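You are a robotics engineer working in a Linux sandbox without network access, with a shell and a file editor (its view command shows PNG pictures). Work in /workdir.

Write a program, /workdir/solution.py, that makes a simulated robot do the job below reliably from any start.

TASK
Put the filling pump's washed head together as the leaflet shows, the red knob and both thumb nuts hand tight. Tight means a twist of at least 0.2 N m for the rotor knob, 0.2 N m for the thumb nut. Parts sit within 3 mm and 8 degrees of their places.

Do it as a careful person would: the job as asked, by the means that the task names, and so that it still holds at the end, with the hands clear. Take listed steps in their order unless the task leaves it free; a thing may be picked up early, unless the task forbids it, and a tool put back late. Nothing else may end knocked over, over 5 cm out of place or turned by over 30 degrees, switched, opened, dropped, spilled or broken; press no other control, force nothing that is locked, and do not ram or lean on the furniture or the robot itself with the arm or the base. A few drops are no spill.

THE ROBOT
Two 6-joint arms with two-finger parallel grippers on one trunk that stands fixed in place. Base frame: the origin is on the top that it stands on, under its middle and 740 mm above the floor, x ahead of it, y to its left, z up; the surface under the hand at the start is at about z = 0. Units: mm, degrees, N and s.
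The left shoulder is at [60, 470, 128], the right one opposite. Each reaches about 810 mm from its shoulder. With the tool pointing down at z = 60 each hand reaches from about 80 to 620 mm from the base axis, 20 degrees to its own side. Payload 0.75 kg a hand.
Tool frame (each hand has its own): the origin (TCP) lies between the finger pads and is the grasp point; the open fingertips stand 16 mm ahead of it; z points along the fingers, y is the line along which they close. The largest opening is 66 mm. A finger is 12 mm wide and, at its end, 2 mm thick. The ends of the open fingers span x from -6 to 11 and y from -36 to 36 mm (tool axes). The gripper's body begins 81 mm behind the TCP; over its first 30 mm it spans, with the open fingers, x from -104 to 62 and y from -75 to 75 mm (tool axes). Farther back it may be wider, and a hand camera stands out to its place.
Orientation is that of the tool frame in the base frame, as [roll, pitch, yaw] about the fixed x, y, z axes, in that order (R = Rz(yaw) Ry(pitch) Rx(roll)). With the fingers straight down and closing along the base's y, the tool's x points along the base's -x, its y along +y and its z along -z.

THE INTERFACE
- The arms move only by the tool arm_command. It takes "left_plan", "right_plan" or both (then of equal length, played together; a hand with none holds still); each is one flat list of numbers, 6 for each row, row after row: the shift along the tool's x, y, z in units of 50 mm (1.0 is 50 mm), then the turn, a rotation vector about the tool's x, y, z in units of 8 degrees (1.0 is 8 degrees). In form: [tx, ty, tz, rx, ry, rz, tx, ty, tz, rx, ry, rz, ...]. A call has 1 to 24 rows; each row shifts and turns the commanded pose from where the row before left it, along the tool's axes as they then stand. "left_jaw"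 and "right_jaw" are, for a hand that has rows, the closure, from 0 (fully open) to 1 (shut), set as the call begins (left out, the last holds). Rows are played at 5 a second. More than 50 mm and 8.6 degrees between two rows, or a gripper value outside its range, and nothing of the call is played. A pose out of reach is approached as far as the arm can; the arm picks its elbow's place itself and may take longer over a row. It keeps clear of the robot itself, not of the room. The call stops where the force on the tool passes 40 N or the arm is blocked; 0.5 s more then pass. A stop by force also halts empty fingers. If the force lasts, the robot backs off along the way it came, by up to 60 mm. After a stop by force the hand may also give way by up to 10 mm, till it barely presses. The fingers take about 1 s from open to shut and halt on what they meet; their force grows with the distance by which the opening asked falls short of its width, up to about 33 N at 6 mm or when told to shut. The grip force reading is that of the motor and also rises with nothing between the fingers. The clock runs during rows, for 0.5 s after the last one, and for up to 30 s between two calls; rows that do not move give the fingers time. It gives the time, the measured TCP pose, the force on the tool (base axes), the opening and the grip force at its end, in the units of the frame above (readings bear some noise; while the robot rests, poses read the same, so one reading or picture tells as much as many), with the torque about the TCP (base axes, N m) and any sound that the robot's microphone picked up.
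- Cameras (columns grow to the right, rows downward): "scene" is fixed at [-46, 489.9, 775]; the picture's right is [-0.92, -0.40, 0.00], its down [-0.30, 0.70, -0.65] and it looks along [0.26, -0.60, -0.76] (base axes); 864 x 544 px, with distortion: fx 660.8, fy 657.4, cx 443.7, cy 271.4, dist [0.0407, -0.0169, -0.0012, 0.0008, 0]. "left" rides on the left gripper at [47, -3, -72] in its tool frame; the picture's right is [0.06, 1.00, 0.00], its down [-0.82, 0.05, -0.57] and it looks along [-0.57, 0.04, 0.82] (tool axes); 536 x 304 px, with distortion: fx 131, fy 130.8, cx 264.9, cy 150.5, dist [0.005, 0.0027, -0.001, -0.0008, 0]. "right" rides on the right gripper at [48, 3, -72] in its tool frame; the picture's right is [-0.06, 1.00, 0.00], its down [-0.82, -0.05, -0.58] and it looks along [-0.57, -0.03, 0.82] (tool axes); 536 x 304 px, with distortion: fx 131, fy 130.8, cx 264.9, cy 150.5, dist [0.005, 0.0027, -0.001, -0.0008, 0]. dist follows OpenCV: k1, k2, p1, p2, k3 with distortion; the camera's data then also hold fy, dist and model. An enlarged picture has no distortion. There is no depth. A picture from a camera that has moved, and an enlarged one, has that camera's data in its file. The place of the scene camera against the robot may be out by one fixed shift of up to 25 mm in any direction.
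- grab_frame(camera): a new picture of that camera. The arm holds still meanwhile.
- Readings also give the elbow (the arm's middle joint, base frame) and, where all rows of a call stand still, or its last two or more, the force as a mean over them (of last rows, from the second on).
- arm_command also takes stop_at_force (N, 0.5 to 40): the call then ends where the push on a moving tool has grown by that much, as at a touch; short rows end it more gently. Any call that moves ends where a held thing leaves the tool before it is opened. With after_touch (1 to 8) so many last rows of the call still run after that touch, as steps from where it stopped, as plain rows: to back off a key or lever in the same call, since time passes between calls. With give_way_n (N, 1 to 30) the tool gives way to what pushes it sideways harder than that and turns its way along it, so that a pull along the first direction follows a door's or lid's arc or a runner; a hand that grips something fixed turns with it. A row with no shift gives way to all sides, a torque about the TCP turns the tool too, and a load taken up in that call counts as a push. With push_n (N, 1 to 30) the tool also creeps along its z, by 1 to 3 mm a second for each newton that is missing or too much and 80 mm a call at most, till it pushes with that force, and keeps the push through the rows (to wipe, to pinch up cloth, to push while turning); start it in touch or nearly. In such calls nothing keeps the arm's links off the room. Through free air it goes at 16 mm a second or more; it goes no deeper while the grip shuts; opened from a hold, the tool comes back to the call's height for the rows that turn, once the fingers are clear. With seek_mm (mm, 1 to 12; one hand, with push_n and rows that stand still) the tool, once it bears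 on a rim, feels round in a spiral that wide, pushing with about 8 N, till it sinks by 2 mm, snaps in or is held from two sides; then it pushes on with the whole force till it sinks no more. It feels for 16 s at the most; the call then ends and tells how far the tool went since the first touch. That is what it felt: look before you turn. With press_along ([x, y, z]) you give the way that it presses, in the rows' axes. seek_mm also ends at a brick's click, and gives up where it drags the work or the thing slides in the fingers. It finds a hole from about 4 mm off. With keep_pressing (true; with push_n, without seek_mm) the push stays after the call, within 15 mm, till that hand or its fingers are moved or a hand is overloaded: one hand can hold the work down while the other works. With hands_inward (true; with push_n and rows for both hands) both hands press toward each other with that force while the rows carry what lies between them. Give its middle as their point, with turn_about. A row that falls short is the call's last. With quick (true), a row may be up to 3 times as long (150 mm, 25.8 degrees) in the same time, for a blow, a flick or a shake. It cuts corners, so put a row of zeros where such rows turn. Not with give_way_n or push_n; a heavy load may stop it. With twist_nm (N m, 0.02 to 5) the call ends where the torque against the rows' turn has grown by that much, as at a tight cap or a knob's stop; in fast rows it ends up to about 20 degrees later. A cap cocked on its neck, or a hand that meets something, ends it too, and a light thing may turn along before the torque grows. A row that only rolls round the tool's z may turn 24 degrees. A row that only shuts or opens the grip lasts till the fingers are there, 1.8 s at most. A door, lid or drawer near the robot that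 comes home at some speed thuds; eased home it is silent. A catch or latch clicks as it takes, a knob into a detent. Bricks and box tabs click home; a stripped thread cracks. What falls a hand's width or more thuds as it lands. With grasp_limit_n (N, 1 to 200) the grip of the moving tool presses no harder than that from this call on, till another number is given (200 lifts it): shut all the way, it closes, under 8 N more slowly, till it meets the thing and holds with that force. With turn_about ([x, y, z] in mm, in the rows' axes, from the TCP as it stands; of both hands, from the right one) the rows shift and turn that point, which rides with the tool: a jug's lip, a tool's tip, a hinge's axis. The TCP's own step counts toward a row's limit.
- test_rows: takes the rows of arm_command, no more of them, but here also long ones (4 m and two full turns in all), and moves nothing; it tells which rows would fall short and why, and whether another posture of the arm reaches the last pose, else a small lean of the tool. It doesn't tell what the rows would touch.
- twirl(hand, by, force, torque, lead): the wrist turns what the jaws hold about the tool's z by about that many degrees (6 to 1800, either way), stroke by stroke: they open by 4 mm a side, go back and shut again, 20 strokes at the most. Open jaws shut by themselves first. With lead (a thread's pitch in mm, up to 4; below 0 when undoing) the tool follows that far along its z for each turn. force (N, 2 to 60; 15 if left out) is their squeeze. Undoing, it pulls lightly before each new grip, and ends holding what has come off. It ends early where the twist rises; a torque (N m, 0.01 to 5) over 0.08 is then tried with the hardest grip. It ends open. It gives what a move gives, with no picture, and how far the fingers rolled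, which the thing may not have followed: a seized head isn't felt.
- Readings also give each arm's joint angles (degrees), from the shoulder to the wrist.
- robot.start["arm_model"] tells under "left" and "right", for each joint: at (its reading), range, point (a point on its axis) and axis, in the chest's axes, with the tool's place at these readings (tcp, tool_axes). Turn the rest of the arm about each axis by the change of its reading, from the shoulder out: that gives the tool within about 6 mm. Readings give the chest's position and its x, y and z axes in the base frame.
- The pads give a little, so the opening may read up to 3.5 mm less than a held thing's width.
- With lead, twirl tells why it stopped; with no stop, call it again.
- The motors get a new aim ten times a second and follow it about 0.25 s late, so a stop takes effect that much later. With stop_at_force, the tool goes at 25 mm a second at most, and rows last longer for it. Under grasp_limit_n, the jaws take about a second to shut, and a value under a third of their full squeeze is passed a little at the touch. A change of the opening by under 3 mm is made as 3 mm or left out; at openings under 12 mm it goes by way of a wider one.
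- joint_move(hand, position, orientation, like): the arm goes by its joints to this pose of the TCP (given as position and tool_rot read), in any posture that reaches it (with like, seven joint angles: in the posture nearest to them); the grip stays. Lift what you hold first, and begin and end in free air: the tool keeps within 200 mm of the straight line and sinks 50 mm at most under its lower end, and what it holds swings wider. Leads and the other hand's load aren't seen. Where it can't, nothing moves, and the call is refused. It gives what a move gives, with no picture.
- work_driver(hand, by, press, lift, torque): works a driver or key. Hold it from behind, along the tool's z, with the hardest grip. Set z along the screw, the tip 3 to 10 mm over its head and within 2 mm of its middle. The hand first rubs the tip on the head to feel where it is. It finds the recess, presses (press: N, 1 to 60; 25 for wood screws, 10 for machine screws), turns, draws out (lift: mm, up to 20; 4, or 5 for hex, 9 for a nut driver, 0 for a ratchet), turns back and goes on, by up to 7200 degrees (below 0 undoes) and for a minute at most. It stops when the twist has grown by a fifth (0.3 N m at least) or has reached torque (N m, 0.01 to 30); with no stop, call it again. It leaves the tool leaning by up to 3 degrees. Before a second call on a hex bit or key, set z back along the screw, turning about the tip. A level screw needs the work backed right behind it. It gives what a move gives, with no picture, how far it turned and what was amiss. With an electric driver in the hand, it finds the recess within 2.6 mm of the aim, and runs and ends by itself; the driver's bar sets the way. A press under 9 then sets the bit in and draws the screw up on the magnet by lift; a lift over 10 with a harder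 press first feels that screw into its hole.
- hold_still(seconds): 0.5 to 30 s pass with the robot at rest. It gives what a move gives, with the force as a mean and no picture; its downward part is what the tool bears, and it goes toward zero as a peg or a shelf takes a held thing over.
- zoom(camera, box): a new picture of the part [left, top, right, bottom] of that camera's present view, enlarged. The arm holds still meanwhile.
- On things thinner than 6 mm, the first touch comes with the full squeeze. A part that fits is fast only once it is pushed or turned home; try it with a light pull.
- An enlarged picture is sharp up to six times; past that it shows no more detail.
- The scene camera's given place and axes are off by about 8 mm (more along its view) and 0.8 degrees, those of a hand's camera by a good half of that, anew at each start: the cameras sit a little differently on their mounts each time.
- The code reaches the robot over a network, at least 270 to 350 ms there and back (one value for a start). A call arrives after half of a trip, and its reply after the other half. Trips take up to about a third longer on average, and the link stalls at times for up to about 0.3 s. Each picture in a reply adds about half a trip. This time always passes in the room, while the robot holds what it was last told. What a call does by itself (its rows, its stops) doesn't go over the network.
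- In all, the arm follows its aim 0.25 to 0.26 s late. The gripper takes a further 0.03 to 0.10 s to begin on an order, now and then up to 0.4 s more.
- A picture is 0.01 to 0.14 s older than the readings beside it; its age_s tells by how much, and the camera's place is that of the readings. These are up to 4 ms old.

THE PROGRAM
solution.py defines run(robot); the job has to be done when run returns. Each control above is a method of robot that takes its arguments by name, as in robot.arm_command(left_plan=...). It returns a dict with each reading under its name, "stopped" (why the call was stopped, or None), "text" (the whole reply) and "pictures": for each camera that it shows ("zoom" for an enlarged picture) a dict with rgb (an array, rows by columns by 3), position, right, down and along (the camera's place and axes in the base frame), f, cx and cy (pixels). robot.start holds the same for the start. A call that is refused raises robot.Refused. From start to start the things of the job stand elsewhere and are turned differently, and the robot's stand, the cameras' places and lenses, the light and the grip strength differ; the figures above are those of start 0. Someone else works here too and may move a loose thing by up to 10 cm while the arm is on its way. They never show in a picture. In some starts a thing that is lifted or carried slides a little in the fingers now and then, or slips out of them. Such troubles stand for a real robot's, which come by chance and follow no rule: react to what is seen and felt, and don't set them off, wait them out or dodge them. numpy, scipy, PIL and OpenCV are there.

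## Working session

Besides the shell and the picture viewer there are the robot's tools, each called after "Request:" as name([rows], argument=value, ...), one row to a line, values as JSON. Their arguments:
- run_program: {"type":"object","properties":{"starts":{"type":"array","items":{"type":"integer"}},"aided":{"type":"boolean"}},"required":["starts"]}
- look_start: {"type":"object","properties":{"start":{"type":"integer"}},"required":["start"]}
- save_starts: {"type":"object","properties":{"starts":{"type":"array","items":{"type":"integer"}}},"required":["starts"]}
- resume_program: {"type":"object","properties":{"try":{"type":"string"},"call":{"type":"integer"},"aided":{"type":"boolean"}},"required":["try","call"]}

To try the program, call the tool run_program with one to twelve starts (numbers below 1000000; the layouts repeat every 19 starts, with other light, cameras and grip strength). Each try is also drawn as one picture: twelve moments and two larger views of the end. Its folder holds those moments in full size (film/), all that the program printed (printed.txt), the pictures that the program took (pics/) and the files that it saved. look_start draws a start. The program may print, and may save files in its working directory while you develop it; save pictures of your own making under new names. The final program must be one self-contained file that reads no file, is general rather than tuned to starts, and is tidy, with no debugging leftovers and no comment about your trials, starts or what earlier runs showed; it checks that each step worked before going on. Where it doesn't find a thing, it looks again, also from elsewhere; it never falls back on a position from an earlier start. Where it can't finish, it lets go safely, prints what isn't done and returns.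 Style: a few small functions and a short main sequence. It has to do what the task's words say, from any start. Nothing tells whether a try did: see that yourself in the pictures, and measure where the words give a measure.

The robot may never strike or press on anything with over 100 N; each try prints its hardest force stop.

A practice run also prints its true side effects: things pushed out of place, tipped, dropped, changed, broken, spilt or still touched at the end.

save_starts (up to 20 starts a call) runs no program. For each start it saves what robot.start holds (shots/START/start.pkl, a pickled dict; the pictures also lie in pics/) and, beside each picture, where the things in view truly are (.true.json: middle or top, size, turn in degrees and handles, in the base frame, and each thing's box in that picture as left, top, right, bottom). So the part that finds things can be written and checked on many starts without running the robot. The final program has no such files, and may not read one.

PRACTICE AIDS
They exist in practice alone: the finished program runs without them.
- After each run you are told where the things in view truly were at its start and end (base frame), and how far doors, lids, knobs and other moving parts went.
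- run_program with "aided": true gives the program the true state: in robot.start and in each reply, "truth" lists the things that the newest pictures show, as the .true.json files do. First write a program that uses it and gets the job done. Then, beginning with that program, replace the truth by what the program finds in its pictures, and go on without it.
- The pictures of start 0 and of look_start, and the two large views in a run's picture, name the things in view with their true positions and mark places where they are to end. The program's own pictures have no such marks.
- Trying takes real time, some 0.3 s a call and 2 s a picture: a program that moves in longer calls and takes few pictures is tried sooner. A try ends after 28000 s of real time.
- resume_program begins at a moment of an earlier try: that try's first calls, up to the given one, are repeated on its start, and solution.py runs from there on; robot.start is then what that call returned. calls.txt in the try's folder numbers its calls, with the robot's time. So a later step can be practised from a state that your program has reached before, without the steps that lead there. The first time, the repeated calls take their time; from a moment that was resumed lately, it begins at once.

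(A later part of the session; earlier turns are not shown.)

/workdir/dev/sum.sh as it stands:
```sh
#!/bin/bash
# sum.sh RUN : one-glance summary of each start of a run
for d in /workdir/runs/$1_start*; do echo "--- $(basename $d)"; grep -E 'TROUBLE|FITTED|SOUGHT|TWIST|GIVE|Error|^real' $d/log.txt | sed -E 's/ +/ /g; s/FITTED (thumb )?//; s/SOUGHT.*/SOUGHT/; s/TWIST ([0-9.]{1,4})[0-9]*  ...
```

Request:
run_program(starts=[95,96,97,98,99,100,101,103,105,109,110,113])

```text
start 95: the program ran to its end; ended at 1308 s after 874 calls; force stops 0; side effects: none; picture: runs/039_start95/film.png
truly, at the start (base frame, mm): filling pump middle [224.0, -56.0, 62.0], turned -94.0 degrees; pump rotor middle [340.0, 197.0, 24.0], turned 84.0 degrees; pump roller middle [100.0, 205.0, 8.0], turned 92.0 degrees; pump roller middle [211.0, 192.0, 16.0], turned -113.0 degrees; pump roller middle [102.0, 125.0, 8.0], turned 98.0 degrees; pump roller middle [135.0, 90.0, 16.0], turned -170.0 degrees; rotor disc middle [332.0, 88.0, 10.0], turned 81.0 degrees; tube track middle [305.0, -282.0, 29.0], turned 176.0 degrees; pump cover middle [118.0, -265.0, 18.0], turned 144.0 degrees; rotor knob middle [211.0, 123.0, 16.0], turned -180.0 degrees; thumb nut middle [208.0, 269.0, 8.0], turned 119.0 degrees; thumb nut middle [265.0, 132.0, 13.0], turned 81.0 degrees; rotor parts board middle [225.0, 165.0, 8.0], turned -90.0 degrees; teal t-shirt middle [493.0, 377.0, 44.0], its own corners (two of the hem, then the upper outer ends) [[587.0, 386.0, 4.0], [483.0, 358.0, 2.0], [574.0, 506.0, 12.0], [562.0, 318.0, 1.0]], the middle of its top edge [383.0, 410.0, 5.0], 12% lying open; filling pump leaflet middle [521.0, -120.0, 133.0], turned -92.0 degrees; track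 parts board middle [235.0, -265.0, 3.0], turned -90.0 degrees
truly, at the end (base frame, mm): filling pump middle [224.0, -56.0, 62.0], turned -94.0 degrees; pump rotor middle [224.0, -55.0, 84.0], turned -4.0 degrees; pump roller middle [206.0, -54.0, 86.0], turned 169.0 degrees; pump roller middle [242.0, -56.0, 86.0], turned 120.0 degrees; rotor disc middle [223.0, -55.0, 101.0], turned -5.0 degrees; tube track middle [253.0, -58.0, 85.0], turned -95.0 degrees; pump cover middle [229.0, -56.0, 120.0], turned -95.0 degrees; rotor knob middle [224.0, -56.0, 116.0], turned -145.0 degrees; thumb nut middle [226.0, -106.0, 120.0], turned -48.0 degrees; thumb nut middle [234.0, -6.0, 120.0], turned 22.0 degrees; track parts board middle [235.0, -265.0, 3.0], turned -90.0 degrees; teal t-shirt middle [493.0, 377.0, 44.0], its own corners (two of the hem, then the upper outer ends) [[587.0, 386.0, 4.0], [483.0, 358.0, 2.0], [574.0, 506.0, 12.0], [562.0, 318.0, 1.0]], the middle of its top edge [383.0, 410.0, 5.0], 12% lying open; green t-shirt middle [481.0, -494.0, 46.0], its own corners (two of the hem, then the upper outer ends) [[383.0, -451.0, 2.0], [415.0, -470.0, 1.0], [385.0, -534.0, 30.0], [385.0, -519.0, 4.0]], the middle of its top edge [540.0, -515.0, 79.0], 12% lying open; rotor parts board middle [225.0, 165.0, 8.0], turned -90.0 degrees; filling pump leaflet middle [521.0, -120.0, 133.0], turned -92.0 degrees

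start 96: the program ran to its end; ended at 1447 s after 1115 calls; force stops 0; side effects: none; picture: runs/039_start96/film.png
truly, at the start (base frame, mm): filling pump middle [171.0, 41.0, 62.0], turned 98.0 degrees; pump rotor middle [280.0, 310.0, 26.0], turned -78.0 degrees; pump roller middle [111.0, 366.0, 10.0], turned -24.0 degrees; pump roller middle [172.0, 262.0, 16.0], turned 81.0 degrees; pump roller middle [98.0, 272.0, 8.0], turned 106.0 degrees; pump roller middle [173.0, 350.0, 16.0], turned 96.0 degrees; rotor disc middle [263.0, 205.0, 11.0], turned 179.0 degrees; tube track middle [304.0, -165.0, 29.0], turned -90.0 degrees; pump cover middle [190.0, -138.0, 19.0], turned -74.0 degrees; rotor knob middle [217.0, 325.0, 16.0], turned -90.0 degrees; thumb nut middle [217.0, 265.0, 13.0], turned -90.0 degrees; thumb nut middle [124.0, 319.0, 13.0], turned 176.0 degrees; green t-shirt middle [481.0, -394.0, 46.0], its own corners (two of the hem, then the upper outer ends) [[383.0, -351.0, 2.0], [415.0, -370.0, 1.0], [385.0, -434.0, 30.0], [385.0, -419.0, 4.0]], the middle of its top edge [540.0, -415.0, 79.0], 12% lying open; rotor parts board middle [225.0, 265.0, 8.0], turned -90.0 degrees; teal t-shirt middle [493.0, 477.0, 44.0], its own corners (two of the hem, then the upper outer ends) [[587.0, 486.0, 4.0], [483.0, 458.0, 2.0], [574.0, 606.0, 12.0], [562.0, 418.0, 1.0]], the middle of its top edge [383.0, 510.0, 5.0], 12% lying open; track parts board middle [235.0, -165.0, 3.0], turned -90.0 degrees
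truly, at the end (base frame, mm): filling pump middle [171.0, 41.0, 62.0], turned 98.0 degrees; pump rotor middle [171.0, 41.0, 84.0], turned -83.0 degrees; pump roller middle [169.0, 60.0, 86.0], turned 106.0 degrees; pump roller middle [153.0, 39.0, 86.0], turned 151.0 degrees; pump roller middle [189.0, 44.0, 86.0], turned -171.0 degrees; pump roller middle [173.0, 24.0, 86.0], turned 89.0 degrees; rotor disc middle [171.0, 41.0, 101.0], turned 97.0 degrees; tube track middle [142.0, 37.0, 85.0], turned 98.0 degrees; pump cover middle [166.0, 41.0, 120.0], turned 97.0 degrees; rotor knob middle [171.0, 41.0, 116.0], turned 46.0 degrees; thumb nut middle [158.0, 90.0, 120.0], turned -7.0 degrees; thumb nut middle [172.0, -9.0, 120.0], turned -106.0 degrees; green t-shirt middle [481.0, -394.0, 46.0], its own corners (two of the hem, then the upper outer ends) [[383.0, -351.0, 2.0], [415.0, -370.0, 1.0], [385.0, -434.0, 30.0], [385.0, -419.0, 4.0]], the middle of its top edge [540.0, -415.0, 79.0], 12% lying open; rotor parts board middle [225.0, 265.0, 8.0], turned -90.0 degrees; teal t-shirt middle [493.0, 477.0, 44.0], its own corners (two of the hem, then the upper outer ends) [[587.0, 486.0, 4.0], [483.0, 458.0, 2.0], [574.0, 606.0, 12.0], [562.0, 418.0, 1.0]], the middle of its top edge [383.0, 510.0, 5.0], 12% lying open; track parts board middle [235.0, -165.0, 3.0], turned -90.0 degrees
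trying again: the cover has slipped in the fingers

start 97: the program ran to its end; ended at 1318 s after 879 calls; force stops 0; side effects: none; picture: runs/039_start97/film.png
truly, at the start (base frame, mm): filling pump middle [221.0, -60.0, 62.0], turned -86.0 degrees; pump rotor middle [323.0, 237.0, 26.0], turned -58.0 degrees; pump roller middle [141.0, 207.0, 16.0], turned 170.0 degrees; pump roller middle [126.0, 98.0, 16.0], turned 170.0 degrees; pump roller middle [108.0, 268.0, 8.0], turned 52.0 degrees; pump roller middle [179.0, 259.0, 16.0], turned -124.0 degrees; rotor disc middle [237.0, 110.0, 11.0], turned -96.0 degrees; tube track middle [304.0, -265.0, 29.0], turned -90.0 degrees; pump cover middle [141.0, -323.0, 19.0], turned 138.0 degrees; rotor knob middle [231.0, 290.0, 12.0], turned -175.0 degrees; thumb nut middle [186.0, 186.0, 13.0], turned -70.0 degrees; thumb nut middle [170.0, 118.0, 13.0], turned 141.0 degrees; green t-shirt middle [481.0, -494.0, 46.0], its own corners (two of the hem, then the upper outer ends) [[383.0, -451.0, 2.0], [415.0, -470.0, 1.0], [385.0, -534.0, 30.0], [385.0, -519.0, 4.0]], the middle of its top edge [540.0, -515.0, 79.0], 12% lying open; teal t-shirt middle [493.0, 377.0, 44.0], its own corners (two of the hem, then the upper outer ends) [[587.0, 386.0, 4.0], [483.0, 358.0, 2.0], [574.0, 506.0, 12.0], [562.0, 318.0, 1.0]], the middle of its top edge [383.0, 410.0, 5.0], 12% lying open; rotor parts board middle [225.0, 165.0, 8.0], turned -90.0 degrees; track parts board middle [235.0, -265.0, 3.0], turned -90.0 degrees
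truly, at the end (base frame, mm): filling pump middle [221.0, -59.0, 62.0], turned -86.0 degrees; pump rotor middle [221.0, -59.0, 84.0], turned -86.0 degrees; pump roller middle [203.0, -60.0, 86.0], turned 55.0 degrees; pump roller middle [239.0, -58.0, 86.0], turned -48.0 degrees; rotor disc middle [221.0, -59.0, 101.0], turned -86.0 degrees; tube track middle [251.0, -57.0, 85.0], turned -86.0 degrees; pump cover middle [226.0, -60.0, 120.0], turned -86.0 degrees; rotor knob middle [221.0, -59.0, 116.0], turned 146.0 degrees; thumb nut middle [231.0, -109.0, 120.0], turned 17.0 degrees; thumb nut middle [224.0, -9.0, 120.0], turned 38.0 degrees; teal t-shirt middle [493.0, 377.0, 44.0], its own corners (two of the hem, then the upper outer ends) [[587.0, 386.0, 4.0], [483.0, 358.0, 2.0], [574.0, 506.0, 12.0], [562.0, 318.0, 1.0]], the middle of its top edge [383.0, 410.0, 5.0], 12% lying open; track parts board middle [235.0, -265.0, 3.0], turned -90.0 degrees; green t-shirt middle [481.0, -494.0, 46.0], its own corners (two of the hem, then the upper outer ends) [[383.0, -451.0, 2.0], [415.0, -470.0, 1.0], [385.0, -534.0, 30.0], [385.0, -519.0, 4.0]], the middle of its top edge [540.0, -515.0, 79.0], 12% lying open; rotor parts board middle [224.0, 164.0, 8.0], turned -90.0 degrees; filling pump leaflet middle [498.0, 14.0, 133.0], turned -91.0 degrees

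start 98: the program ran to its end; ended at 1132 s after 823 calls; force stops 0; side effects: none; picture: runs/039_start98/film.png
truly, at the start (base frame, mm): filling pump middle [230.0, -52.0, 62.0], turned -94.0 degrees; pump rotor middle [273.0, 255.0, 26.0], turned 83.0 degrees; pump roller middle [135.0, 247.0, 16.0], turned -14.0 degrees; pump roller middle [199.0, 226.0, 16.0], turned 123.0 degrees; pump roller middle [165.0, 142.0, 16.0], turned -90.0 degrees; pump roller middle [127.0, 138.0, 16.0], turned -169.0 degrees; rotor disc middle [335.0, 153.0, 10.0], turned -113.0 degrees; tube track middle [298.0, -361.0, 29.0], turned -60.0 degrees; pump cover middle [162.0, -218.0, 19.0], turned -4.0 degrees; rotor knob middle [159.0, 79.0, 16.0], turned 140.0 degrees; thumb nut middle [217.0, 165.0, 13.0], turned -90.0 degrees; thumb nut middle [214.0, 93.0, 13.0], turned 85.0 degrees; green t-shirt middle [481.0, -494.0, 46.0], its own corners (two of the hem, then the upper outer ends) [[383.0, -451.0, 2.0], [415.0, -470.0, 1.0], [385.0, -534.0, 30.0], [385.0, -519.0, 4.0]], the middle of its top edge [540.0, -515.0, 79.0], 12% lying open; teal t-shirt middle [493.0, 377.0, 44.0], its own corners (two of the hem, then the upper outer ends) [[587.0, 386.0, 4.0], [483.0, 358.0, 2.0], [574.0, 506.0, 12.0], [562.0, 318.0, 1.0]], the middle of its top edge [383.0, 410.0, 5.0], 12% lying open; rotor parts board middle [225.0, 165.0, 8.0], turned -90.0 degrees; track parts board middle [235.0, -265.0, 3.0], turned -90.0 degrees
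truly, at the end (base frame, mm): filling pump middle [230.0, -52.0, 62.0], turned -94.0 degrees; pump rotor middle [230.0, -52.0, 84.0], turned 86.0 degrees; pump roller middle [248.0, -53.0, 86.0], turned 106.0 degrees; pump roller middle [231.0, -34.0, 86.0], turned -110.0 degrees; pump roller middle [211.0, -51.0, 86.0], turned 66.0 degrees; rotor disc middle [230.0, -51.0, 101.0], turned 176.0 degrees; tube track middle [258.0, -54.0, 85.0], turned -94.0 degrees; pump cover middle [235.0, -53.0, 120.0], turned -94.0 degrees; rotor knob middle [230.0, -52.0, 116.0], turned 72.0 degrees; thumb nut middle [233.0, -102.0, 120.0], turned 28.0 degrees; thumb nut middle [239.0, -2.0, 120.0], turned -46.0 degrees; teal t-shirt middle [493.0, 377.0, 44.0], its own corners (two of the hem, then the upper outer ends) [[587.0, 386.0, 4.0], [483.0, 358.0, 2.0], [574.0, 506.0, 12.0], [562.0, 318.0, 1.0]], the middle of its top edge [383.0, 410.0, 5.0], 12% lying open; green t-shirt middle [481.0, -494.0, 46.0], its own corners (two of the hem, then the upper outer ends) [[383.0, -451.0, 2.0], [415.0, -470.0, 1.0], [385.0, -534.0, 30.0], [385.0, -519.0, 4.0]], the middle of its top edge [540.0, -515.0, 79.0], 12% lying open; track parts board middle [235.0, -265.0, 3.0], turned -90.0 degrees; rotor parts board middle [224.0, 166.0, 8.0], turned -91.0 degrees; filling pump leaflet middle [496.0, 24.0, 133.0], turned -92.0 degrees

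start 99: the program ran to its end; ended at 1342 s after 906 calls; force stops 0; side effects: none; picture: runs/039_start99/film.png
truly, at the start (base frame, mm): filling pump middle [225.0, -50.0, 62.0], turned -90.0 degrees; pump rotor middle [130.0, 262.0, 25.0], turned -141.0 degrees; pump roller middle [216.0, 116.0, 16.0], turned 52.0 degrees; pump roller middle [349.0, 213.0, 8.0], turned 89.0 degrees; pump roller middle [204.0, 54.0, 8.0], turned 176.0 degrees; pump roller middle [165.0, 97.0, 16.0], turned -90.0 degrees; rotor disc middle [280.0, 120.0, 11.0], turned -110.0 degrees; tube track middle [304.0, -281.0, 29.0], turned 92.0 degrees; pump cover middle [158.0, -261.0, 19.0], turned 55.0 degrees; rotor knob middle [217.0, 225.0, 16.0], turned -90.0 degrees; thumb nut middle [112.0, 159.0, 10.0], turned 116.0 degrees; thumb nut middle [112.0, 107.0, 10.0], turned 154.0 degrees; teal t-shirt middle [493.0, 377.0, 44.0], its own corners (two of the hem, then the upper outer ends) [[587.0, 386.0, 4.0], [483.0, 358.0, 2.0], [574.0, 506.0, 12.0], [562.0, 318.0, 1.0]], the middle of its top edge [383.0, 410.0, 5.0], 12% lying open; rotor parts board middle [225.0, 165.0, 8.0], turned -90.0 degrees; green t-shirt middle [481.0, -494.0, 46.0], its own corners (two of the hem, then the upper outer ends) [[383.0, -451.0, 2.0], [415.0, -470.0, 1.0], [385.0, -534.0, 30.0], [385.0, -519.0, 4.0]], the middle of its top edge [540.0, -515.0, 79.0], 12% lying open; track parts board middle [239.0, -267.0, 3.0], turned -82.0 degrees
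truly, at the end (base frame, mm): filling pump middle [225.0, -50.0, 62.0], turned -90.0 degrees; pump rotor middle [225.0, -50.0, 84.0], turned 0.0 degrees; pump roller middle [225.0, -68.0, 86.0], turned 67.0 degrees; pump roller middle [207.0, -50.0, 86.0], turned -113.0 degrees; pump roller middle [225.0, -31.0, 86.0], turned -99.0 degrees; pump roller middle [244.0, -50.0, 86.0], turned -24.0 degrees; rotor disc middle [225.0, -51.0, 101.0], turned 90.0 degrees; tube track middle [254.0, -50.0, 85.0], turned -90.0 degrees; pump cover middle [231.0, -50.0, 120.0], turned -90.0 degrees; rotor knob middle [225.0, -50.0, 116.0], turned 144.0 degrees; thumb nut middle [231.0, 0.0, 120.0], turned 177.0 degrees; thumb nut middle [231.0, -100.0, 120.0], turned -164.0 degrees; teal t-shirt middle [493.0, 377.0, 44.0], its own corners (two of the hem, then the upper outer ends) [[587.0, 386.0, 4.0], [483.0, 358.0, 2.0], [574.0, 506.0, 12.0], [562.0, 318.0, 1.0]], the middle of its top edge [383.0, 410.0, 5.0], 12% lying open; track parts board middle [239.0, -268.0, 3.0], turned -82.0 degrees; green t-shirt middle [481.0, -494.0, 46.0], its own corners (two of the hem, then the upper outer ends) [[383.0, -451.0, 2.0], [415.0, -470.0, 1.0], [385.0, -534.0, 30.0], [385.0, -519.0, 4.0]], the middle of its top edge [540.0, -515.0, 79.0], 12% lying open; rotor parts board middle [225.0, 165.0, 8.0], turned -90.0 degrees

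start 100: the program ran to its end; ended at 1318 s after 897 calls; force stops 0; side effects: none; picture: runs/039_start100/film.png
truly, at the start (base frame, mm): filling pump middle [225.0, -50.0, 62.0], turned -90.0 degrees; pump rotor middle [280.0, 210.0, 26.0], turned -78.0 degrees; pump roller middle [220.0, 55.0, 8.0], turned 5.0 degrees; pump roller middle [99.0, 102.0, 8.0], turned 93.0 degrees; pump roller middle [107.0, 122.0, 8.0], turned 128.0 degrees; pump roller middle [164.0, 257.0, 16.0], turned -11.0 degrees; rotor disc middle [329.0, 119.0, 11.0], turned 167.0 degrees; tube track middle [289.0, -228.0, 29.0], turned 76.0 degrees; pump cover middle [143.0, -267.0, 19.0], turned 57.0 degrees; rotor knob middle [206.0, 197.0, 16.0], turned 32.0 degrees; thumb nut middle [113.0, 201.0, 10.0], turned 82.0 degrees; thumb nut middle [217.0, 105.0, 13.0], turned -90.0 degrees; green t-shirt middle [481.0, -494.0, 46.0], its own corners (two of the hem, then the upper outer ends) [[383.0, -451.0, 2.0], [415.0, -470.0, 1.0], [385.0, -534.0, 30.0], [385.0, -519.0, 4.0]], the middle of its top edge [540.0, -515.0, 79.0], 12% lying open; teal t-shirt middle [493.0, 377.0, 44.0], its own corners (two of the hem, then the upper outer ends) [[587.0, 386.0, 4.0], [483.0, 358.0, 2.0], [574.0, 506.0, 12.0], [562.0, 318.0, 1.0]], the middle of its top edge [383.0, 410.0, 5.0], 12% lying open; rotor parts board middle [225.0, 165.0, 8.0], turned -90.0 degrees; insulin vial middle [453.0, 200.0, 655.0], turned -100.0 degrees
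truly, at the end (base frame, mm): filling pump middle [225.0, -50.0, 62.0], turned -90.0 degrees; pump rotor middle [225.0, -50.0, 84.0], turned 0.0 degrees; pump roller middle [207.0, -49.0, 86.0], turned 174.0 degrees; pump roller middle [225.0, -68.0, 86.0], turned -26.0 degrees; rotor disc middle [226.0, -50.0, 101.0], turned 180.0 degrees; tube track middle [254.0, -49.0, 85.0], turned -90.0 degrees; pump cover middle [230.0, -50.0, 120.0], turned -90.0 degrees; rotor knob middle [225.0, -50.0, 116.0], turned 62.0 degrees; thumb nut middle [231.0, -100.0, 120.0], turned 172.0 degrees; thumb nut middle [231.0, 0.0, 120.0], turned -84.0 degrees; teal t-shirt middle [493.0, 377.0, 44.0], its own corners (two of the hem, then the upper outer ends) [[587.0, 386.0, 4.0], [483.0, 358.0, 2.0], [574.0, 506.0, 12.0], [562.0, 318.0, 1.0]], the middle of its top edge [383.0, 410.0, 5.0], 12% lying open; track parts board middle [235.0, -265.0, 3.0], turned -90.0 degrees; green t-shirt middle [481.0, -494.0, 46.0], its own corners (two of the hem, then the upper outer ends) [[383.0, -451.0, 2.0], [415.0, -470.0, 1.0], [385.0, -534.0, 30.0], [385.0, -519.0, 4.0]], the middle of its top edge [540.0, -515.0, 79.0], 12% lying open; rotor parts board middle [226.0, 162.0, 8.0], turned -91.0 degrees; filling pump leaflet middle [492.0, -118.0, 133.0], turned -91.0 degrees

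start 101: the program ran to its end; ended at 1259 s after 848 calls; force stops 0; side effects: none; picture: runs/039_start101/film.png
truly, at the start (base frame, mm): filling pump middle [225.0, 0.0, 62.0], turned -90.0 degrees; pump rotor middle [315.0, 303.0, 26.0], turned -53.0 degrees; pump roller middle [327.0, 226.0, 16.0], turned 126.0 degrees; pump roller middle [126.0, 247.0, 16.0], turned -90.0 degrees; pump roller middle [135.0, 320.0, 10.0], turned -180.0 degrees; pump roller middle [246.0, 254.0, 16.0], turned 46.0 degrees; rotor disc middle [297.0, 135.0, 11.0], turned 58.0 degrees; tube track middle [292.0, -166.0, 29.0], turned 98.0 degrees; pump cover middle [120.0, -204.0, 19.0], turned 90.0 degrees; rotor knob middle [93.0, 213.0, 12.0], turned 79.0 degrees; thumb nut middle [169.0, 266.0, 13.0], turned -43.0 degrees; thumb nut middle [193.0, 144.0, 13.0], turned -173.0 degrees; teal t-shirt middle [493.0, 427.0, 44.0], its own corners (two of the hem, then the upper outer ends) [[587.0, 436.0, 4.0], [483.0, 408.0, 2.0], [574.0, 556.0, 12.0], [562.0, 368.0, 1.0]], the middle of its top edge [383.0, 460.0, 5.0], 12% lying open; rotor parts board middle [225.0, 215.0, 8.0], turned -90.0 degrees; green t-shirt middle [481.0, -444.0, 46.0], its own corners (two of the hem, then the upper outer ends) [[383.0, -401.0, 2.0], [415.0, -420.0, 1.0], [385.0, -484.0, 30.0], [385.0, -469.0, 4.0]], the middle of its top edge [540.0, -465.0, 79.0], 12% lying open; track parts board middle [235.0, -215.0, 3.0], turned -90.0 degrees
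truly, at the end (base frame, mm): filling pump middle [225.0, 0.0, 62.0], turned -90.0 degrees; pump rotor middle [225.0, 0.0, 84.0], turned 0.0 degrees; pump roller middle [225.0, -18.0, 86.0], turned 22.0 degrees; pump roller middle [207.0, 0.0, 86.0], turned 74.0 degrees; pump roller middle [225.0, 18.0, 86.0], turned 1.0 degrees; rotor disc middle [225.0, 0.0, 101.0], turned -91.0 degrees; tube track middle [254.0, 0.0, 85.0], turned -90.0 degrees; pump cover middle [230.0, -1.0, 120.0], turned -91.0 degrees; rotor knob middle [225.0, 0.0, 116.0], turned -4.0 degrees; thumb nut middle [231.0, 50.0, 120.0], turned 152.0 degrees; thumb nut middle [231.0, -50.0, 120.0], turned -121.0 degrees; teal t-shirt middle [493.0, 427.0, 44.0], its own corners (two of the hem, then the upper outer ends) [[587.0, 436.0, 4.0], [483.0, 408.0, 2.0], [574.0, 556.0, 12.0], [562.0, 368.0, 1.0]], the middle of its top edge [383.0, 460.0, 5.0], 12% lying open; green t-shirt middle [481.0, -444.0, 46.0], its own corners (two of the hem, then the upper outer ends) [[383.0, -401.0, 2.0], [415.0, -420.0, 1.0], [385.0, -484.0, 30.0], [385.0, -469.0, 4.0]], the middle of its top edge [540.0, -465.0, 79.0], 12% lying open; track parts board middle [235.0, -215.0, 3.0], turned -90.0 degrees; rotor parts board middle [225.0, 215.0, 8.0], turned -90.0 degrees; filling pump leaflet middle [496.0, -91.0, 133.0], turned -95.0 degrees

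start 103: the program ran to its end; ended at 1238 s after 777 calls; force stops 0; side effects: none; picture: runs/039_start103/film.png
truly, at the start (base frame, mm): filling pump middle [340.0, 4.0, 62.0], turned -6.0 degrees; pump rotor middle [404.0, 291.0, 26.0], turned -10.0 degrees; pump roller middle [261.0, 126.0, 16.0], turned 33.0 degrees; pump roller middle [257.0, 291.0, 16.0], turned 141.0 degrees; pump roller middle [368.0, 230.0, 16.0], turned -106.0 degrees; pump roller middle [221.0, 149.0, 16.0], turned -164.0 degrees; rotor disc middle [380.0, 170.0, 11.0], turned -110.0 degrees; tube track middle [404.0, -215.0, 29.0], turned -90.0 degrees; pump cover middle [253.0, -258.0, 19.0], turned 176.0 degrees; rotor knob middle [254.0, 227.0, 16.0], turned 77.0 degrees; thumb nut middle [316.0, 228.0, 13.0], turned 95.0 degrees; thumb nut middle [303.0, 151.0, 13.0], turned -149.0 degrees; rotor parts board middle [325.0, 215.0, 8.0], turned -90.0 degrees; green t-shirt middle [581.0, -444.0, 46.0], its own corners (two of the hem, then the upper outer ends) [[483.0, -401.0, 2.0], [515.0, -420.0, 1.0], [485.0, -484.0, 30.0], [485.0, -469.0, 4.0]], the middle of its top edge [640.0, -465.0, 79.0], 12% lying open; teal t-shirt middle [593.0, 427.0, 44.0], its own corners (two of the hem, then the upper outer ends) [[687.0, 436.0, 4.0], [583.0, 408.0, 2.0], [674.0, 556.0, 12.0], [662.0, 368.0, 1.0]], the middle of its top edge [483.0, 460.0, 5.0], 12% lying open; track parts board middle [335.0, -215.0, 3.0], turned -90.0 degrees
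truly, at the end (base frame, mm): filling pump middle [340.0, 4.0, 62.0], turned -6.0 degrees; pump rotor middle [340.0, 4.0, 84.0], turned 84.0 degrees; pump roller middle [358.0, 2.0, 86.0], turned 87.0 degrees; pump roller middle [338.0, -14.0, 86.0], turned 91.0 degrees; pump roller middle [342.0, 22.0, 86.0], turned 8.0 degrees; pump roller middle [322.0, 6.0, 86.0], turned 66.0 degrees; rotor disc middle [340.0, 5.0, 101.0], turned 83.0 degrees; tube track middle [344.0, 33.0, 85.0], turned -6.0 degrees; pump cover middle [340.0, 9.0, 120.0], turned -7.0 degrees; rotor knob middle [340.0, 4.0, 116.0], turned 88.0 degrees; thumb nut middle [390.0, 5.0, 120.0], turned 86.0 degrees; thumb nut middle [291.0, 16.0, 120.0], turned 177.0 degrees; track parts board middle [335.0, -215.0, 3.0], turned -90.0 degrees; rotor parts board middle [325.0, 215.0, 8.0], turned -90.0 degrees; teal t-shirt middle [593.0, 427.0, 44.0], its own corners (two of the hem, then the upper outer ends) [[687.0, 436.0, 4.0], [583.0, 408.0, 2.0], [674.0, 556.0, 12.0], [662.0, 368.0, 1.0]], the middle of its top edge [483.0, 460.0, 5.0], 12% lying open; green t-shirt middle [581.0, -444.0, 46.0], its own corners (two of the hem, then the upper outer ends) [[483.0, -401.0, 2.0], [515.0, -420.0, 1.0], [485.0, -484.0, 30.0], [485.0, -469.0, 4.0]], the middle of its top edge [640.0, -465.0, 79.0], 12% lying open

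start 105: the program ran to its end; ended at 1329 s after 838 calls; force stops 0; side effects: none; picture: runs/039_start105/film.png
truly, at the start (base frame, mm): filling pump middle [275.0, -50.0, 62.0], turned -90.0 degrees; pump rotor middle [330.0, 210.0, 26.0], turned -78.0 degrees; pump roller middle [373.0, 268.0, 10.0], turned -159.0 degrees; pump roller middle [265.0, 125.0, 16.0], turned -132.0 degrees; pump roller middle [210.0, 278.0, 8.0], turned 10.0 degrees; pump roller middle [304.0, 51.0, 8.0], turned 178.0 degrees; rotor disc middle [375.0, 80.0, 11.0], turned -99.0 degrees; tube track middle [365.0, -228.0, 29.0], turned 77.0 degrees; pump cover middle [210.0, -294.0, 19.0], turned 137.0 degrees; rotor knob middle [267.0, 225.0, 16.0], turned -90.0 degrees; thumb nut middle [171.0, 188.0, 13.0], turned 144.0 degrees; thumb nut middle [251.0, 168.0, 13.0], turned 99.0 degrees; rotor parts board middle [275.0, 165.0, 8.0], turned -90.0 degrees; filling pump leaflet middle [556.0, 23.0, 133.0], turned -90.0 degrees; track parts board middle [287.0, -267.0, 3.0], turned -93.0 degrees; teal t-shirt middle [543.0, 377.0, 44.0], its own corners (two of the hem, then the upper outer ends) [[637.0, 386.0, 4.0], [533.0, 358.0, 2.0], [624.0, 506.0, 12.0], [612.0, 318.0, 1.0]], the middle of its top edge [433.0, 410.0, 5.0], 12% lying open
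truly, at the end (base frame, mm): filling pump middle [275.0, -50.0, 62.0], turned -90.0 degrees; pump rotor middle [275.0, -50.0, 84.0], turned 90.0 degrees; pump roller middle [275.0, -32.0, 86.0], turned 21.0 degrees; pump roller middle [275.0, -68.0, 86.0], turned -104.0 degrees; pump roller middle [257.0, -49.0, 86.0], turned -54.0 degrees; pump roller middle [293.0, -51.0, 86.0], turned -159.0 degrees; rotor disc middle [275.0, -51.0, 101.0], turned 89.0 degrees; tube track middle [305.0, -49.0, 85.0], turned -90.0 degrees; pump cover middle [280.0, -50.0, 120.0], turned -90.0 degrees; rotor knob middle [275.0, -50.0, 116.0], turned -88.0 degrees; thumb nut middle [281.0, -100.0, 120.0], turned 1.0 degrees; thumb nut middle [281.0, 0.0, 120.0], turned -54.0 degrees; track parts board middle [287.0, -267.0, 3.0], turned -93.0 degrees; teal t-shirt middle [543.0, 377.0, 44.0], its own corners (two of the hem, then the upper outer ends) [[637.0, 386.0, 4.0], [533.0, 358.0, 2.0], [624.0, 506.0, 12.0], [612.0, 318.0, 1.0]], the middle of its top edge [433.0, 410.0, 5.0], 12% lying open; green t-shirt middle [531.0, -494.0, 46.0], its own corners (two of the hem, then the upper outer ends) [[433.0, -451.0, 2.0], [465.0, -470.0, 1.0], [435.0, -534.0, 30.0], [435.0, -519.0, 4.0]], the middle of its top edge [590.0, -515.0, 79.0], 12% lying open; rotor parts board middle [275.0, 165.0, 8.0], turned -90.0 degrees

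start 109: the program ran to its end; ended at 1245 s after 864 calls; force stops 0; side effects: none; picture: runs/039_start109/film.png
truly, at the start (base frame, mm): filling pump middle [226.0, -55.0, 62.0], turned -85.0 degrees; pump rotor middle [282.0, 256.0, 26.0], turned -64.0 degrees; pump roller middle [151.0, 277.0, 8.0], turned -3.0 degrees; pump roller middle [111.0, 161.0, 10.0], turned 176.0 degrees; pump roller middle [165.0, 142.0, 16.0], turned -90.0 degrees; pump roller middle [148.0, 89.0, 16.0], turned -25.0 degrees; rotor disc middle [341.0, 177.0, 9.0], turned -4.0 degrees; tube track middle [317.0, -265.0, 29.0], turned 84.0 degrees; pump cover middle [126.0, -242.0, 19.0], turned 17.0 degrees; rotor knob middle [106.0, 211.0, 10.0], turned 42.0 degrees; thumb nut middle [217.0, 165.0, 13.0], turned -90.0 degrees; thumb nut middle [217.0, 105.0, 13.0], turned -90.0 degrees; teal t-shirt middle [493.0, 377.0, 44.0], its own corners (two of the hem, then the upper outer ends) [[587.0, 386.0, 4.0], [483.0, 358.0, 2.0], [574.0, 506.0, 12.0], [562.0, 318.0, 1.0]], the middle of its top edge [383.0, 410.0, 5.0], 12% lying open; green t-shirt middle [481.0, -494.0, 46.0], its own corners (two of the hem, then the upper outer ends) [[383.0, -451.0, 2.0], [415.0, -470.0, 1.0], [385.0, -534.0, 30.0], [385.0, -519.0, 4.0]], the middle of its top edge [540.0, -515.0, 79.0], 12% lying open; track parts board middle [235.0, -265.0, 3.0], turned -90.0 degrees; rotor parts board middle [225.0, 165.0, 8.0], turned -90.0 degrees
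truly, at the end (base frame, mm): filling pump middle [226.0, -55.0, 62.0], turned -85.0 degrees; pump rotor middle [227.0, -56.0, 84.0], turned -85.0 degrees; pump roller middle [209.0, -57.0, 86.0], turned 2.0 degrees; rotor disc middle [227.0, -56.0, 101.0], turned -85.0 degrees; tube track middle [256.0, -53.0, 85.0], turned -85.0 degrees; pump cover middle [231.0, -55.0, 120.0], turned -85.0 degrees; rotor knob middle [226.0, -55.0, 116.0], turned 144.0 degrees; thumb nut middle [237.0, -105.0, 120.0], turned 15.0 degrees; thumb nut middle [228.0, -5.0, 120.0], turned 169.0 degrees; teal t-shirt middle [493.0, 377.0, 44.0], its own corners (two of the hem, then the upper outer ends) [[587.0, 386.0, 4.0], [483.0, 358.0, 2.0], [574.0, 506.0, 12.0], [562.0, 318.0, 1.0]], the middle of its top edge [383.0, 410.0, 5.0], 12% lying open; track parts board middle [235.0, -265.0, 3.0], turned -90.0 degrees; green t-shirt middle [481.0, -494.0, 46.0], its own corners (two of the hem, then the upper outer ends) [[383.0, -451.0, 2.0], [415.0, -470.0, 1.0], [385.0, -534.0, 30.0], [385.0, -519.0, 4.0]], the middle of its top edge [540.0, -515.0, 79.0], 12% lying open; rotor parts board middle [225.0, 166.0, 8.0], turned -90.0 degrees; filling pump leaflet middle [518.0, -106.0, 133.0], turned -89.0 degrees

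start 110: the program ran to its end; ended at 2366 s after 1654 calls; force stops 0; side effects: none; picture: runs/039_start110/film.png
truly, at the start (base frame, mm): filling pump middle [189.0, -55.0, 62.0], turned 98.0 degrees; pump rotor middle [334.0, 228.0, 25.0], turned -78.0 degrees; pump roller middle [150.0, 189.0, 16.0], turned -87.0 degrees; pump roller middle [234.0, 278.0, 8.0], turned 171.0 degrees; pump roller middle [248.0, 195.0, 16.0], turned 133.0 degrees; pump roller middle [141.0, 109.0, 16.0], turned 35.0 degrees; rotor disc middle [332.0, 123.0, 10.0], turned -115.0 degrees; tube track middle [315.0, -251.0, 29.0], turned 79.0 degrees; pump cover middle [133.0, -281.0, 19.0], turned 97.0 degrees; rotor knob middle [205.0, 199.0, 16.0], turned -57.0 degrees; thumb nut middle [115.0, 246.0, 11.0], turned -169.0 degrees; thumb nut middle [168.0, 253.0, 13.0], turned -140.0 degrees; teal t-shirt middle [493.0, 377.0, 44.0], its own corners (two of the hem, then the upper outer ends) [[587.0, 386.0, 4.0], [483.0, 358.0, 2.0], [574.0, 506.0, 12.0], [562.0, 318.0, 1.0]], the middle of its top edge [383.0, 410.0, 5.0], 12% lying open; green t-shirt middle [481.0, -494.0, 46.0], its own corners (two of the hem, then the upper outer ends) [[383.0, -451.0, 2.0], [415.0, -470.0, 1.0], [385.0, -534.0, 30.0], [385.0, -519.0, 4.0]], the middle of its top edge [540.0, -515.0, 79.0], 12% lying open; rotor parts board middle [225.0, 165.0, 8.0], turned -90.0 degrees; track parts board middle [235.0, -265.0, 3.0], turned -90.0 degrees
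truly, at the end (base frame, mm): filling pump middle [189.0, -55.0, 62.0], turned 98.0 degrees; pump rotor middle [189.0, -55.0, 84.0], turned -172.0 degrees; pump roller middle [207.0, -52.0, 86.0], turned 99.0 degrees; pump roller middle [191.0, -73.0, 86.0], turned -11.0 degrees; rotor disc middle [189.0, -55.0, 101.0], turned -173.0 degrees; tube track middle [161.0, -60.0, 85.0], turned 98.0 degrees; pump cover middle [184.0, -55.0, 120.0], turned 97.0 degrees; rotor knob middle [189.0, -55.0, 116.0], turned 168.0 degrees; thumb nut middle [176.0, -6.0, 120.0], turned 6.0 degrees; thumb nut middle [190.0, -105.0, 120.0], turned -35.0 degrees; teal t-shirt middle [493.0, 377.0, 44.0], its own corners (two of the hem, then the upper outer ends) [[587.0, 386.0, 4.0], [483.0, 358.0, 2.0], [574.0, 506.0, 12.0], [562.0, 318.0, 1.0]], the middle of its top edge [383.0, 410.0, 5.0], 12% lying open; track parts board middle [235.0, -265.0, 3.0], turned -90.0 degrees; green t-shirt middle [481.0, -494.0, 46.0], its own corners (two of the hem, then the upper outer ends) [[383.0, -451.0, 2.0], [415.0, -470.0, 1.0], [385.0, -534.0, 30.0], [385.0, -519.0, 4.0]], the middle of its top edge [540.0, -515.0, 79.0], 12% lying open; rotor parts board middle [224.0, 167.0, 8.0], turned -90.0 degrees; filling pump leaflet middle [524.0, -95.0, 133.0], turned -91.0 degrees
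trying again: the disc doesn't go on
trying again: the disc doesn't go on
trying again: the disc doesn't go on
trying again: the disc doesn't go on
trying again: the disc doesn't go on
trying again: the disc doesn't go on
trying again: the disc isn't where it was

start 113: the program ran to its end; ended at 1193 s after 884 calls; force stops 0; side effects: none; picture: runs/039_start113/film.png
truly, at the start (base frame, mm): filling pump middle [183.0, 2.0, 62.0], turned -173.0 degrees; pump rotor middle [280.0, 260.0, 26.0], turned -78.0 degrees; pump roller middle [165.0, 282.0, 16.0], turned -90.0 degrees; pump roller middle [142.0, 139.0, 16.0], turned -97.0 degrees; pump roller middle [174.0, 204.0, 16.0], turned 166.0 degrees; pump roller middle [126.0, 221.0, 16.0], turned -44.0 degrees; rotor disc middle [296.0, 170.0, 11.0], turned 79.0 degrees; tube track middle [304.0, -204.0, 29.0], turned -90.0 degrees; pump cover middle [163.0, -288.0, 19.0], turned 146.0 degrees; rotor knob middle [125.0, 332.0, 12.0], turned -161.0 degrees; thumb nut middle [217.0, 215.0, 13.0], turned -90.0 degrees; thumb nut middle [184.0, 151.0, 13.0], turned -122.0 degrees; teal t-shirt middle [493.0, 427.0, 44.0], its own corners (two of the hem, then the upper outer ends) [[587.0, 436.0, 4.0], [483.0, 408.0, 2.0], [574.0, 556.0, 12.0], [562.0, 368.0, 1.0]], the middle of its top edge [383.0, 460.0, 5.0], 12% lying open; rotor parts board middle [225.0, 215.0, 8.0], turned -90.0 degrees; green t-shirt middle [481.0, -444.0, 46.0], its own corners (two of the hem, then the upper outer ends) [[383.0, -401.0, 2.0], [415.0, -420.0, 1.0], [385.0, -484.0, 30.0], [385.0, -469.0, 4.0]], the middle of its top edge [540.0, -465.0, 79.0], 12% lying open; filling pump leaflet middle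 [501.0, 48.0, 133.0], turned -86.0 degrees
truly, at the end (base frame, mm): filling pump middle [183.0, 2.0, 62.0], turned -173.0 degrees; pump rotor middle [182.0, 3.0, 84.0], turned -83.0 degrees; rotor disc middle [182.0, 3.0, 101.0], turned -174.0 degrees; tube track middle [186.0, -26.0, 85.0], turned -173.0 degrees; pump cover middle [183.0, -3.0, 120.0], turned -173.0 degrees; rotor knob middle [183.0, 2.0, 116.0], turned 102.0 degrees; thumb nut middle [134.0, -10.0, 120.0], turned -50.0 degrees; thumb nut middle [233.0, 2.0, 120.0], turned -82.0 degrees; teal t-shirt middle [493.0, 427.0, 44.0], its own corners (two of the hem, then the upper outer ends) [[587.0, 436.0, 4.0], [483.0, 408.0, 2.0], [574.0, 556.0, 12.0], [562.0, 368.0, 1.0]], the middle of its top edge [383.0, 460.0, 5.0], 12% lying open; green t-shirt middle [481.0, -444.0, 46.0], its own corners (two of the hem, then the upper outer ends) [[383.0, -401.0, 2.0], [415.0, -420.0, 1.0], [385.0, -484.0, 30.0], [385.0, -469.0, 4.0]], the middle of its top edge [540.0, -465.0, 79.0], 12% lying open; rotor parts board middle [224.0, 216.0, 8.0], turned -90.0 degrees; track parts board middle [235.0, -204.0, 3.0], turned -90.0 degrees; filling pump leaflet middle [501.0, 48.0, 133.0], turned -86.0 degrees
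```

```bash
cd /workdir; dev/sum.sh 039 | sed -E 's/(rotor|roller|disc|knob|track|cover|nut) [0-9.]+;//g' | cut -c1-330; awk '/===== disc/{p=1} /===== knob/{p=0} p' runs/039_start110/log.txt | grep -v "^  #" | sed -E 's/ +/ /g' | cut -c1-110 | head -60
```

```text
--- 039_start100
       T0; T0; T0.45; T0.55;    T0; T0; T0.34; T0.30;  T0.35; T0.35; real 2604 cpu 148;
--- 039_start101
       T0; T0.37; T0.34;    T0; T0; T0.34; T0.38;  T0; T0; T0.35; T0.40; real 2482 cpu 150;
--- 039_start103
       T0; T0.32; T0.30;    TROUBLE stopped in row 14 (left hand): the held thing left the tool; the commanded pose is now the measured o; T0; T0; T0; T0.43; T0.30;  T0; T0.31; T0.46; real 2466 cpu 140;
--- 039_start105
       T0; T0; T0.39; T0.45;   SOUGHT;  T0; T0.38; T0.43;  T0; T0; T0.33; T0.39; real 2594 cpu 148;
--- 039_start109
       T0; T0; T0.39; T0.39;    T0; T0; T0.30; T0.31;  T0; T0.30; T0.30; real 2524 cpu 138;
--- 039_start110
      SOUGHT; SOUGHT; SOUGHT; TROUBLE the disc doesn't go on; GIVE UP 52.9; SOUGHT; SOUGHT; SOUGHT; TROUBLE the disc doesn't go on; GIVE UP 52.4; SOUGHT; SOUGHT; SOUGHT; TROUBLE the disc doesn't go on; GIVE UP 52.9; SOUGHT; SOUGHT; SOUGHT; TROUBLE the disc doesn't go on; GIVE UP 52.4; SOUGHT; SOUGHT; SOUGHT; TROUBLE the disc doe
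--- 039_start113
       T0; T0; T0; T0.34; T0.52;    T0; T0; T0.33; T0.37;  T0; T0; T0.31; T0.36; real 2496 cpu 144;
--- 039_start95
       T0; T0.43; T0.54;    T0; T0.38; T0.42;  T0; T0.38; T0.61; real 2609 cpu 141;
--- 039_start96
       T0; T0; T0.42; T0.45;   SOUGHT; SOUGHT; TROUBLE the cover has slipped in the fingers; GIVE UP 34.9;  T0; T0.36; T0.46;  T0; T0.39; T0.27; real 2831 cpu 151;
--- 039_start97
       T0; T0; T0.41; T0.45;    T0; T0.30; T0.42;  T0.32; T0.34; real 2595 cpu 145;
--- 039_start98
       T0.36; T0.51;    T0; T0.34; T0.42;  T0; T0.38; T0.41; real 2385 cpu 151;
--- 039_start99
       T0.36; T0.30;    T0.16; T0.43; T0.43;  T0.32; T0.28; real 2612 cpu 156;
===== disc 520.1
 plan left 10 0.6 final
 v96 DISC 0.68 n253 at [330.6 118.5 10.1] tilt 12.6 yaw 44.3
 INSP disc [330.3 119.3 10.3] 0.67 13 -> [330.6 118.5 10.1] 0.68 13
 plan left 10 -0.4 final
 pick [330.6 118.5 10.1] 13 truth None
 v97 DISC 0.63 n220 at [331. 119.2 47.7] tilt 12.3 yaw 44.1
 held [ 0.5 -0.2 1.4] [-0.3 -0.1 -0.6] 52.9
 v98 DISC 0.66 n217 at [187.4 -56.1 128. ] tilt 0.2 yaw -81.9
 held [ 0.4 -0.2 1.5] [-0.2 0.1 -0.7] 52.9
 v99 Group 0.63 n387 at [187.3 -58.7 93.4] tilt 0.0 yaw 98.0
 pump left [-1.2 0.5 0. ] -0.1 z 0.1
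 v100 DISC 0.65 n216 at [187.7 -57.2 126.9] tilt 0.4 yaw -81.9
 held [ 0.4 -0.2 1.6] [-0.2 0.1 -0.5] 52.9
 v101 Group 0.61 n397 at [187.2 -58.7 93.4] tilt 0.0 yaw 97.9
 pump left [-0.1 0.1 0. ] -0.1 z 0.1
 lined [ 0.4 0.6 23. ] turn [ 0.1 -0.2 0.1]
 lowered False [ 1.7 -0.5 6.6] turn [-0. -0.9 0.1]
 SOUGHT [1.5 0.5 5.9] turn [ 1.1 -0.7 1. ]
 lowered False [ 1.7 -0.8 5.5] turn [ 0.2 -0.8 -0.2]
 v102 DISC 0.65 n214 at [188.5 -59.1 131.9] tilt 0.5 yaw -79.4
 held [0. 0.1 2.5] [-0.2 1. -0.2] 52.9
 v103 Group 0.59 n436 at [187.2 -58.9 93.4] tilt 0.0 yaw 97.8
 pump left [-0.2 0.1 0. ] -0.1 z 0.2
 v104 DISC 0.66 n214 at [186.9 -59.4 127.2] tilt 0.2 yaw -79.5
 held [0. 0.1 2.6] [-0.2 1. -0. ] 52.9
 v105 Group 0.58 n434 at [187.2 -59. 93.4] tilt 0.1 yaw 97.9
 pump left [-0.2 -0. 0. ] 0.1 z 0.2
 lined [ 0. 0.6 23.9] turn [ 0.1 -0. -0.3]
 lowered False [ 0.5 -0.5 6.6] turn [-0. -0.2 -0.1]
 SOUGHT [0.9 1.3 6. ] turn [-0.7 -1.5 1. ]
 lowered False [1.2 0.2 6. ] turn [ 0.1 -0.7 -0.1]
 v106 DISC 0.66 n214 at [185.9 -58.7 130.5] tilt 1.6 yaw -84.5
 held [-0.1 0.1 3.1] [ 0.8 2.1 -0.1] 52.9
 v107 Group 0.56 n470 at [187.2 -59. 93.5] tilt 0.1 yaw 97.9
 pump left [-0.1 -0. 0. ] 0.0 z 0.2
 v108 DISC 0.66 n212 at [187. -56. 127.4] tilt 0.1 yaw -85.2
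 held [-0.1 0.2 3.1] [ 0.8 2.2 -0.7] 52.9
 v109 Group 0.53 n413 at [187. -58.9 93.5] tilt 0.1 yaw 98.0
 pump left [0.1 0.2 0. ] 0.1 z 0.2
 lined [-0.3 -0. 22.6] turn [ 0. 0.1 -0. ]
 lowered False [ 0.8 -0.2 6.8] turn [-0.1 -0.6 -0.1]
 SOUGHT [1.8 0.4 6. ] turn [ 0.3 -1.2 3.1]
 lowered False [ 1.6 -0.3 5.8] turn [-0.1 -0.9 -0.1]
 TROUBLE the disc doesn't go on
 GIVE UP 52.9
 v110 DISC 0.64 n208 at [328.2 118.7 28.8] tilt 13.6 yaw 45.5
 held [-0.4 0.2 3.6] [1.1 2.8 0.1] 52.9
 v111 Group 0.58 n362 at [187.9 -58.4 93.5] tilt 0.2 yaw 98.3
 pump right [ 0.4 -0.9 -0. ] 0.3 z 0.2
 v112 DISC 0.23 n221 at [187.7 -63. 96.6] tilt 16.6 yaw 98.5
 v113 Group 0.55 n450 at [187.3 -57.9 93.5] tilt 0.2 yaw 98.6
 pump right [ 0.5 0.5 -0. ] 0.3 z 0.2
 v114 DISC 0.24 n195 at [185.3 -60.6 92.6] tilt 26.1 yaw 97.8
 CHECK disc None
 plan left 10 0.6 final
 v115 DISC 0.69 n257 at [329.7 119.8 10.2] tilt 12.7 yaw 43.8
 plan left 10 -0.4 final
 pick [329.7 119.8 10.2] 13 truth None
 v116 DISC 0.62 n219 at [330.5 120.2 46.5] tilt 12.1 yaw 42.9
```

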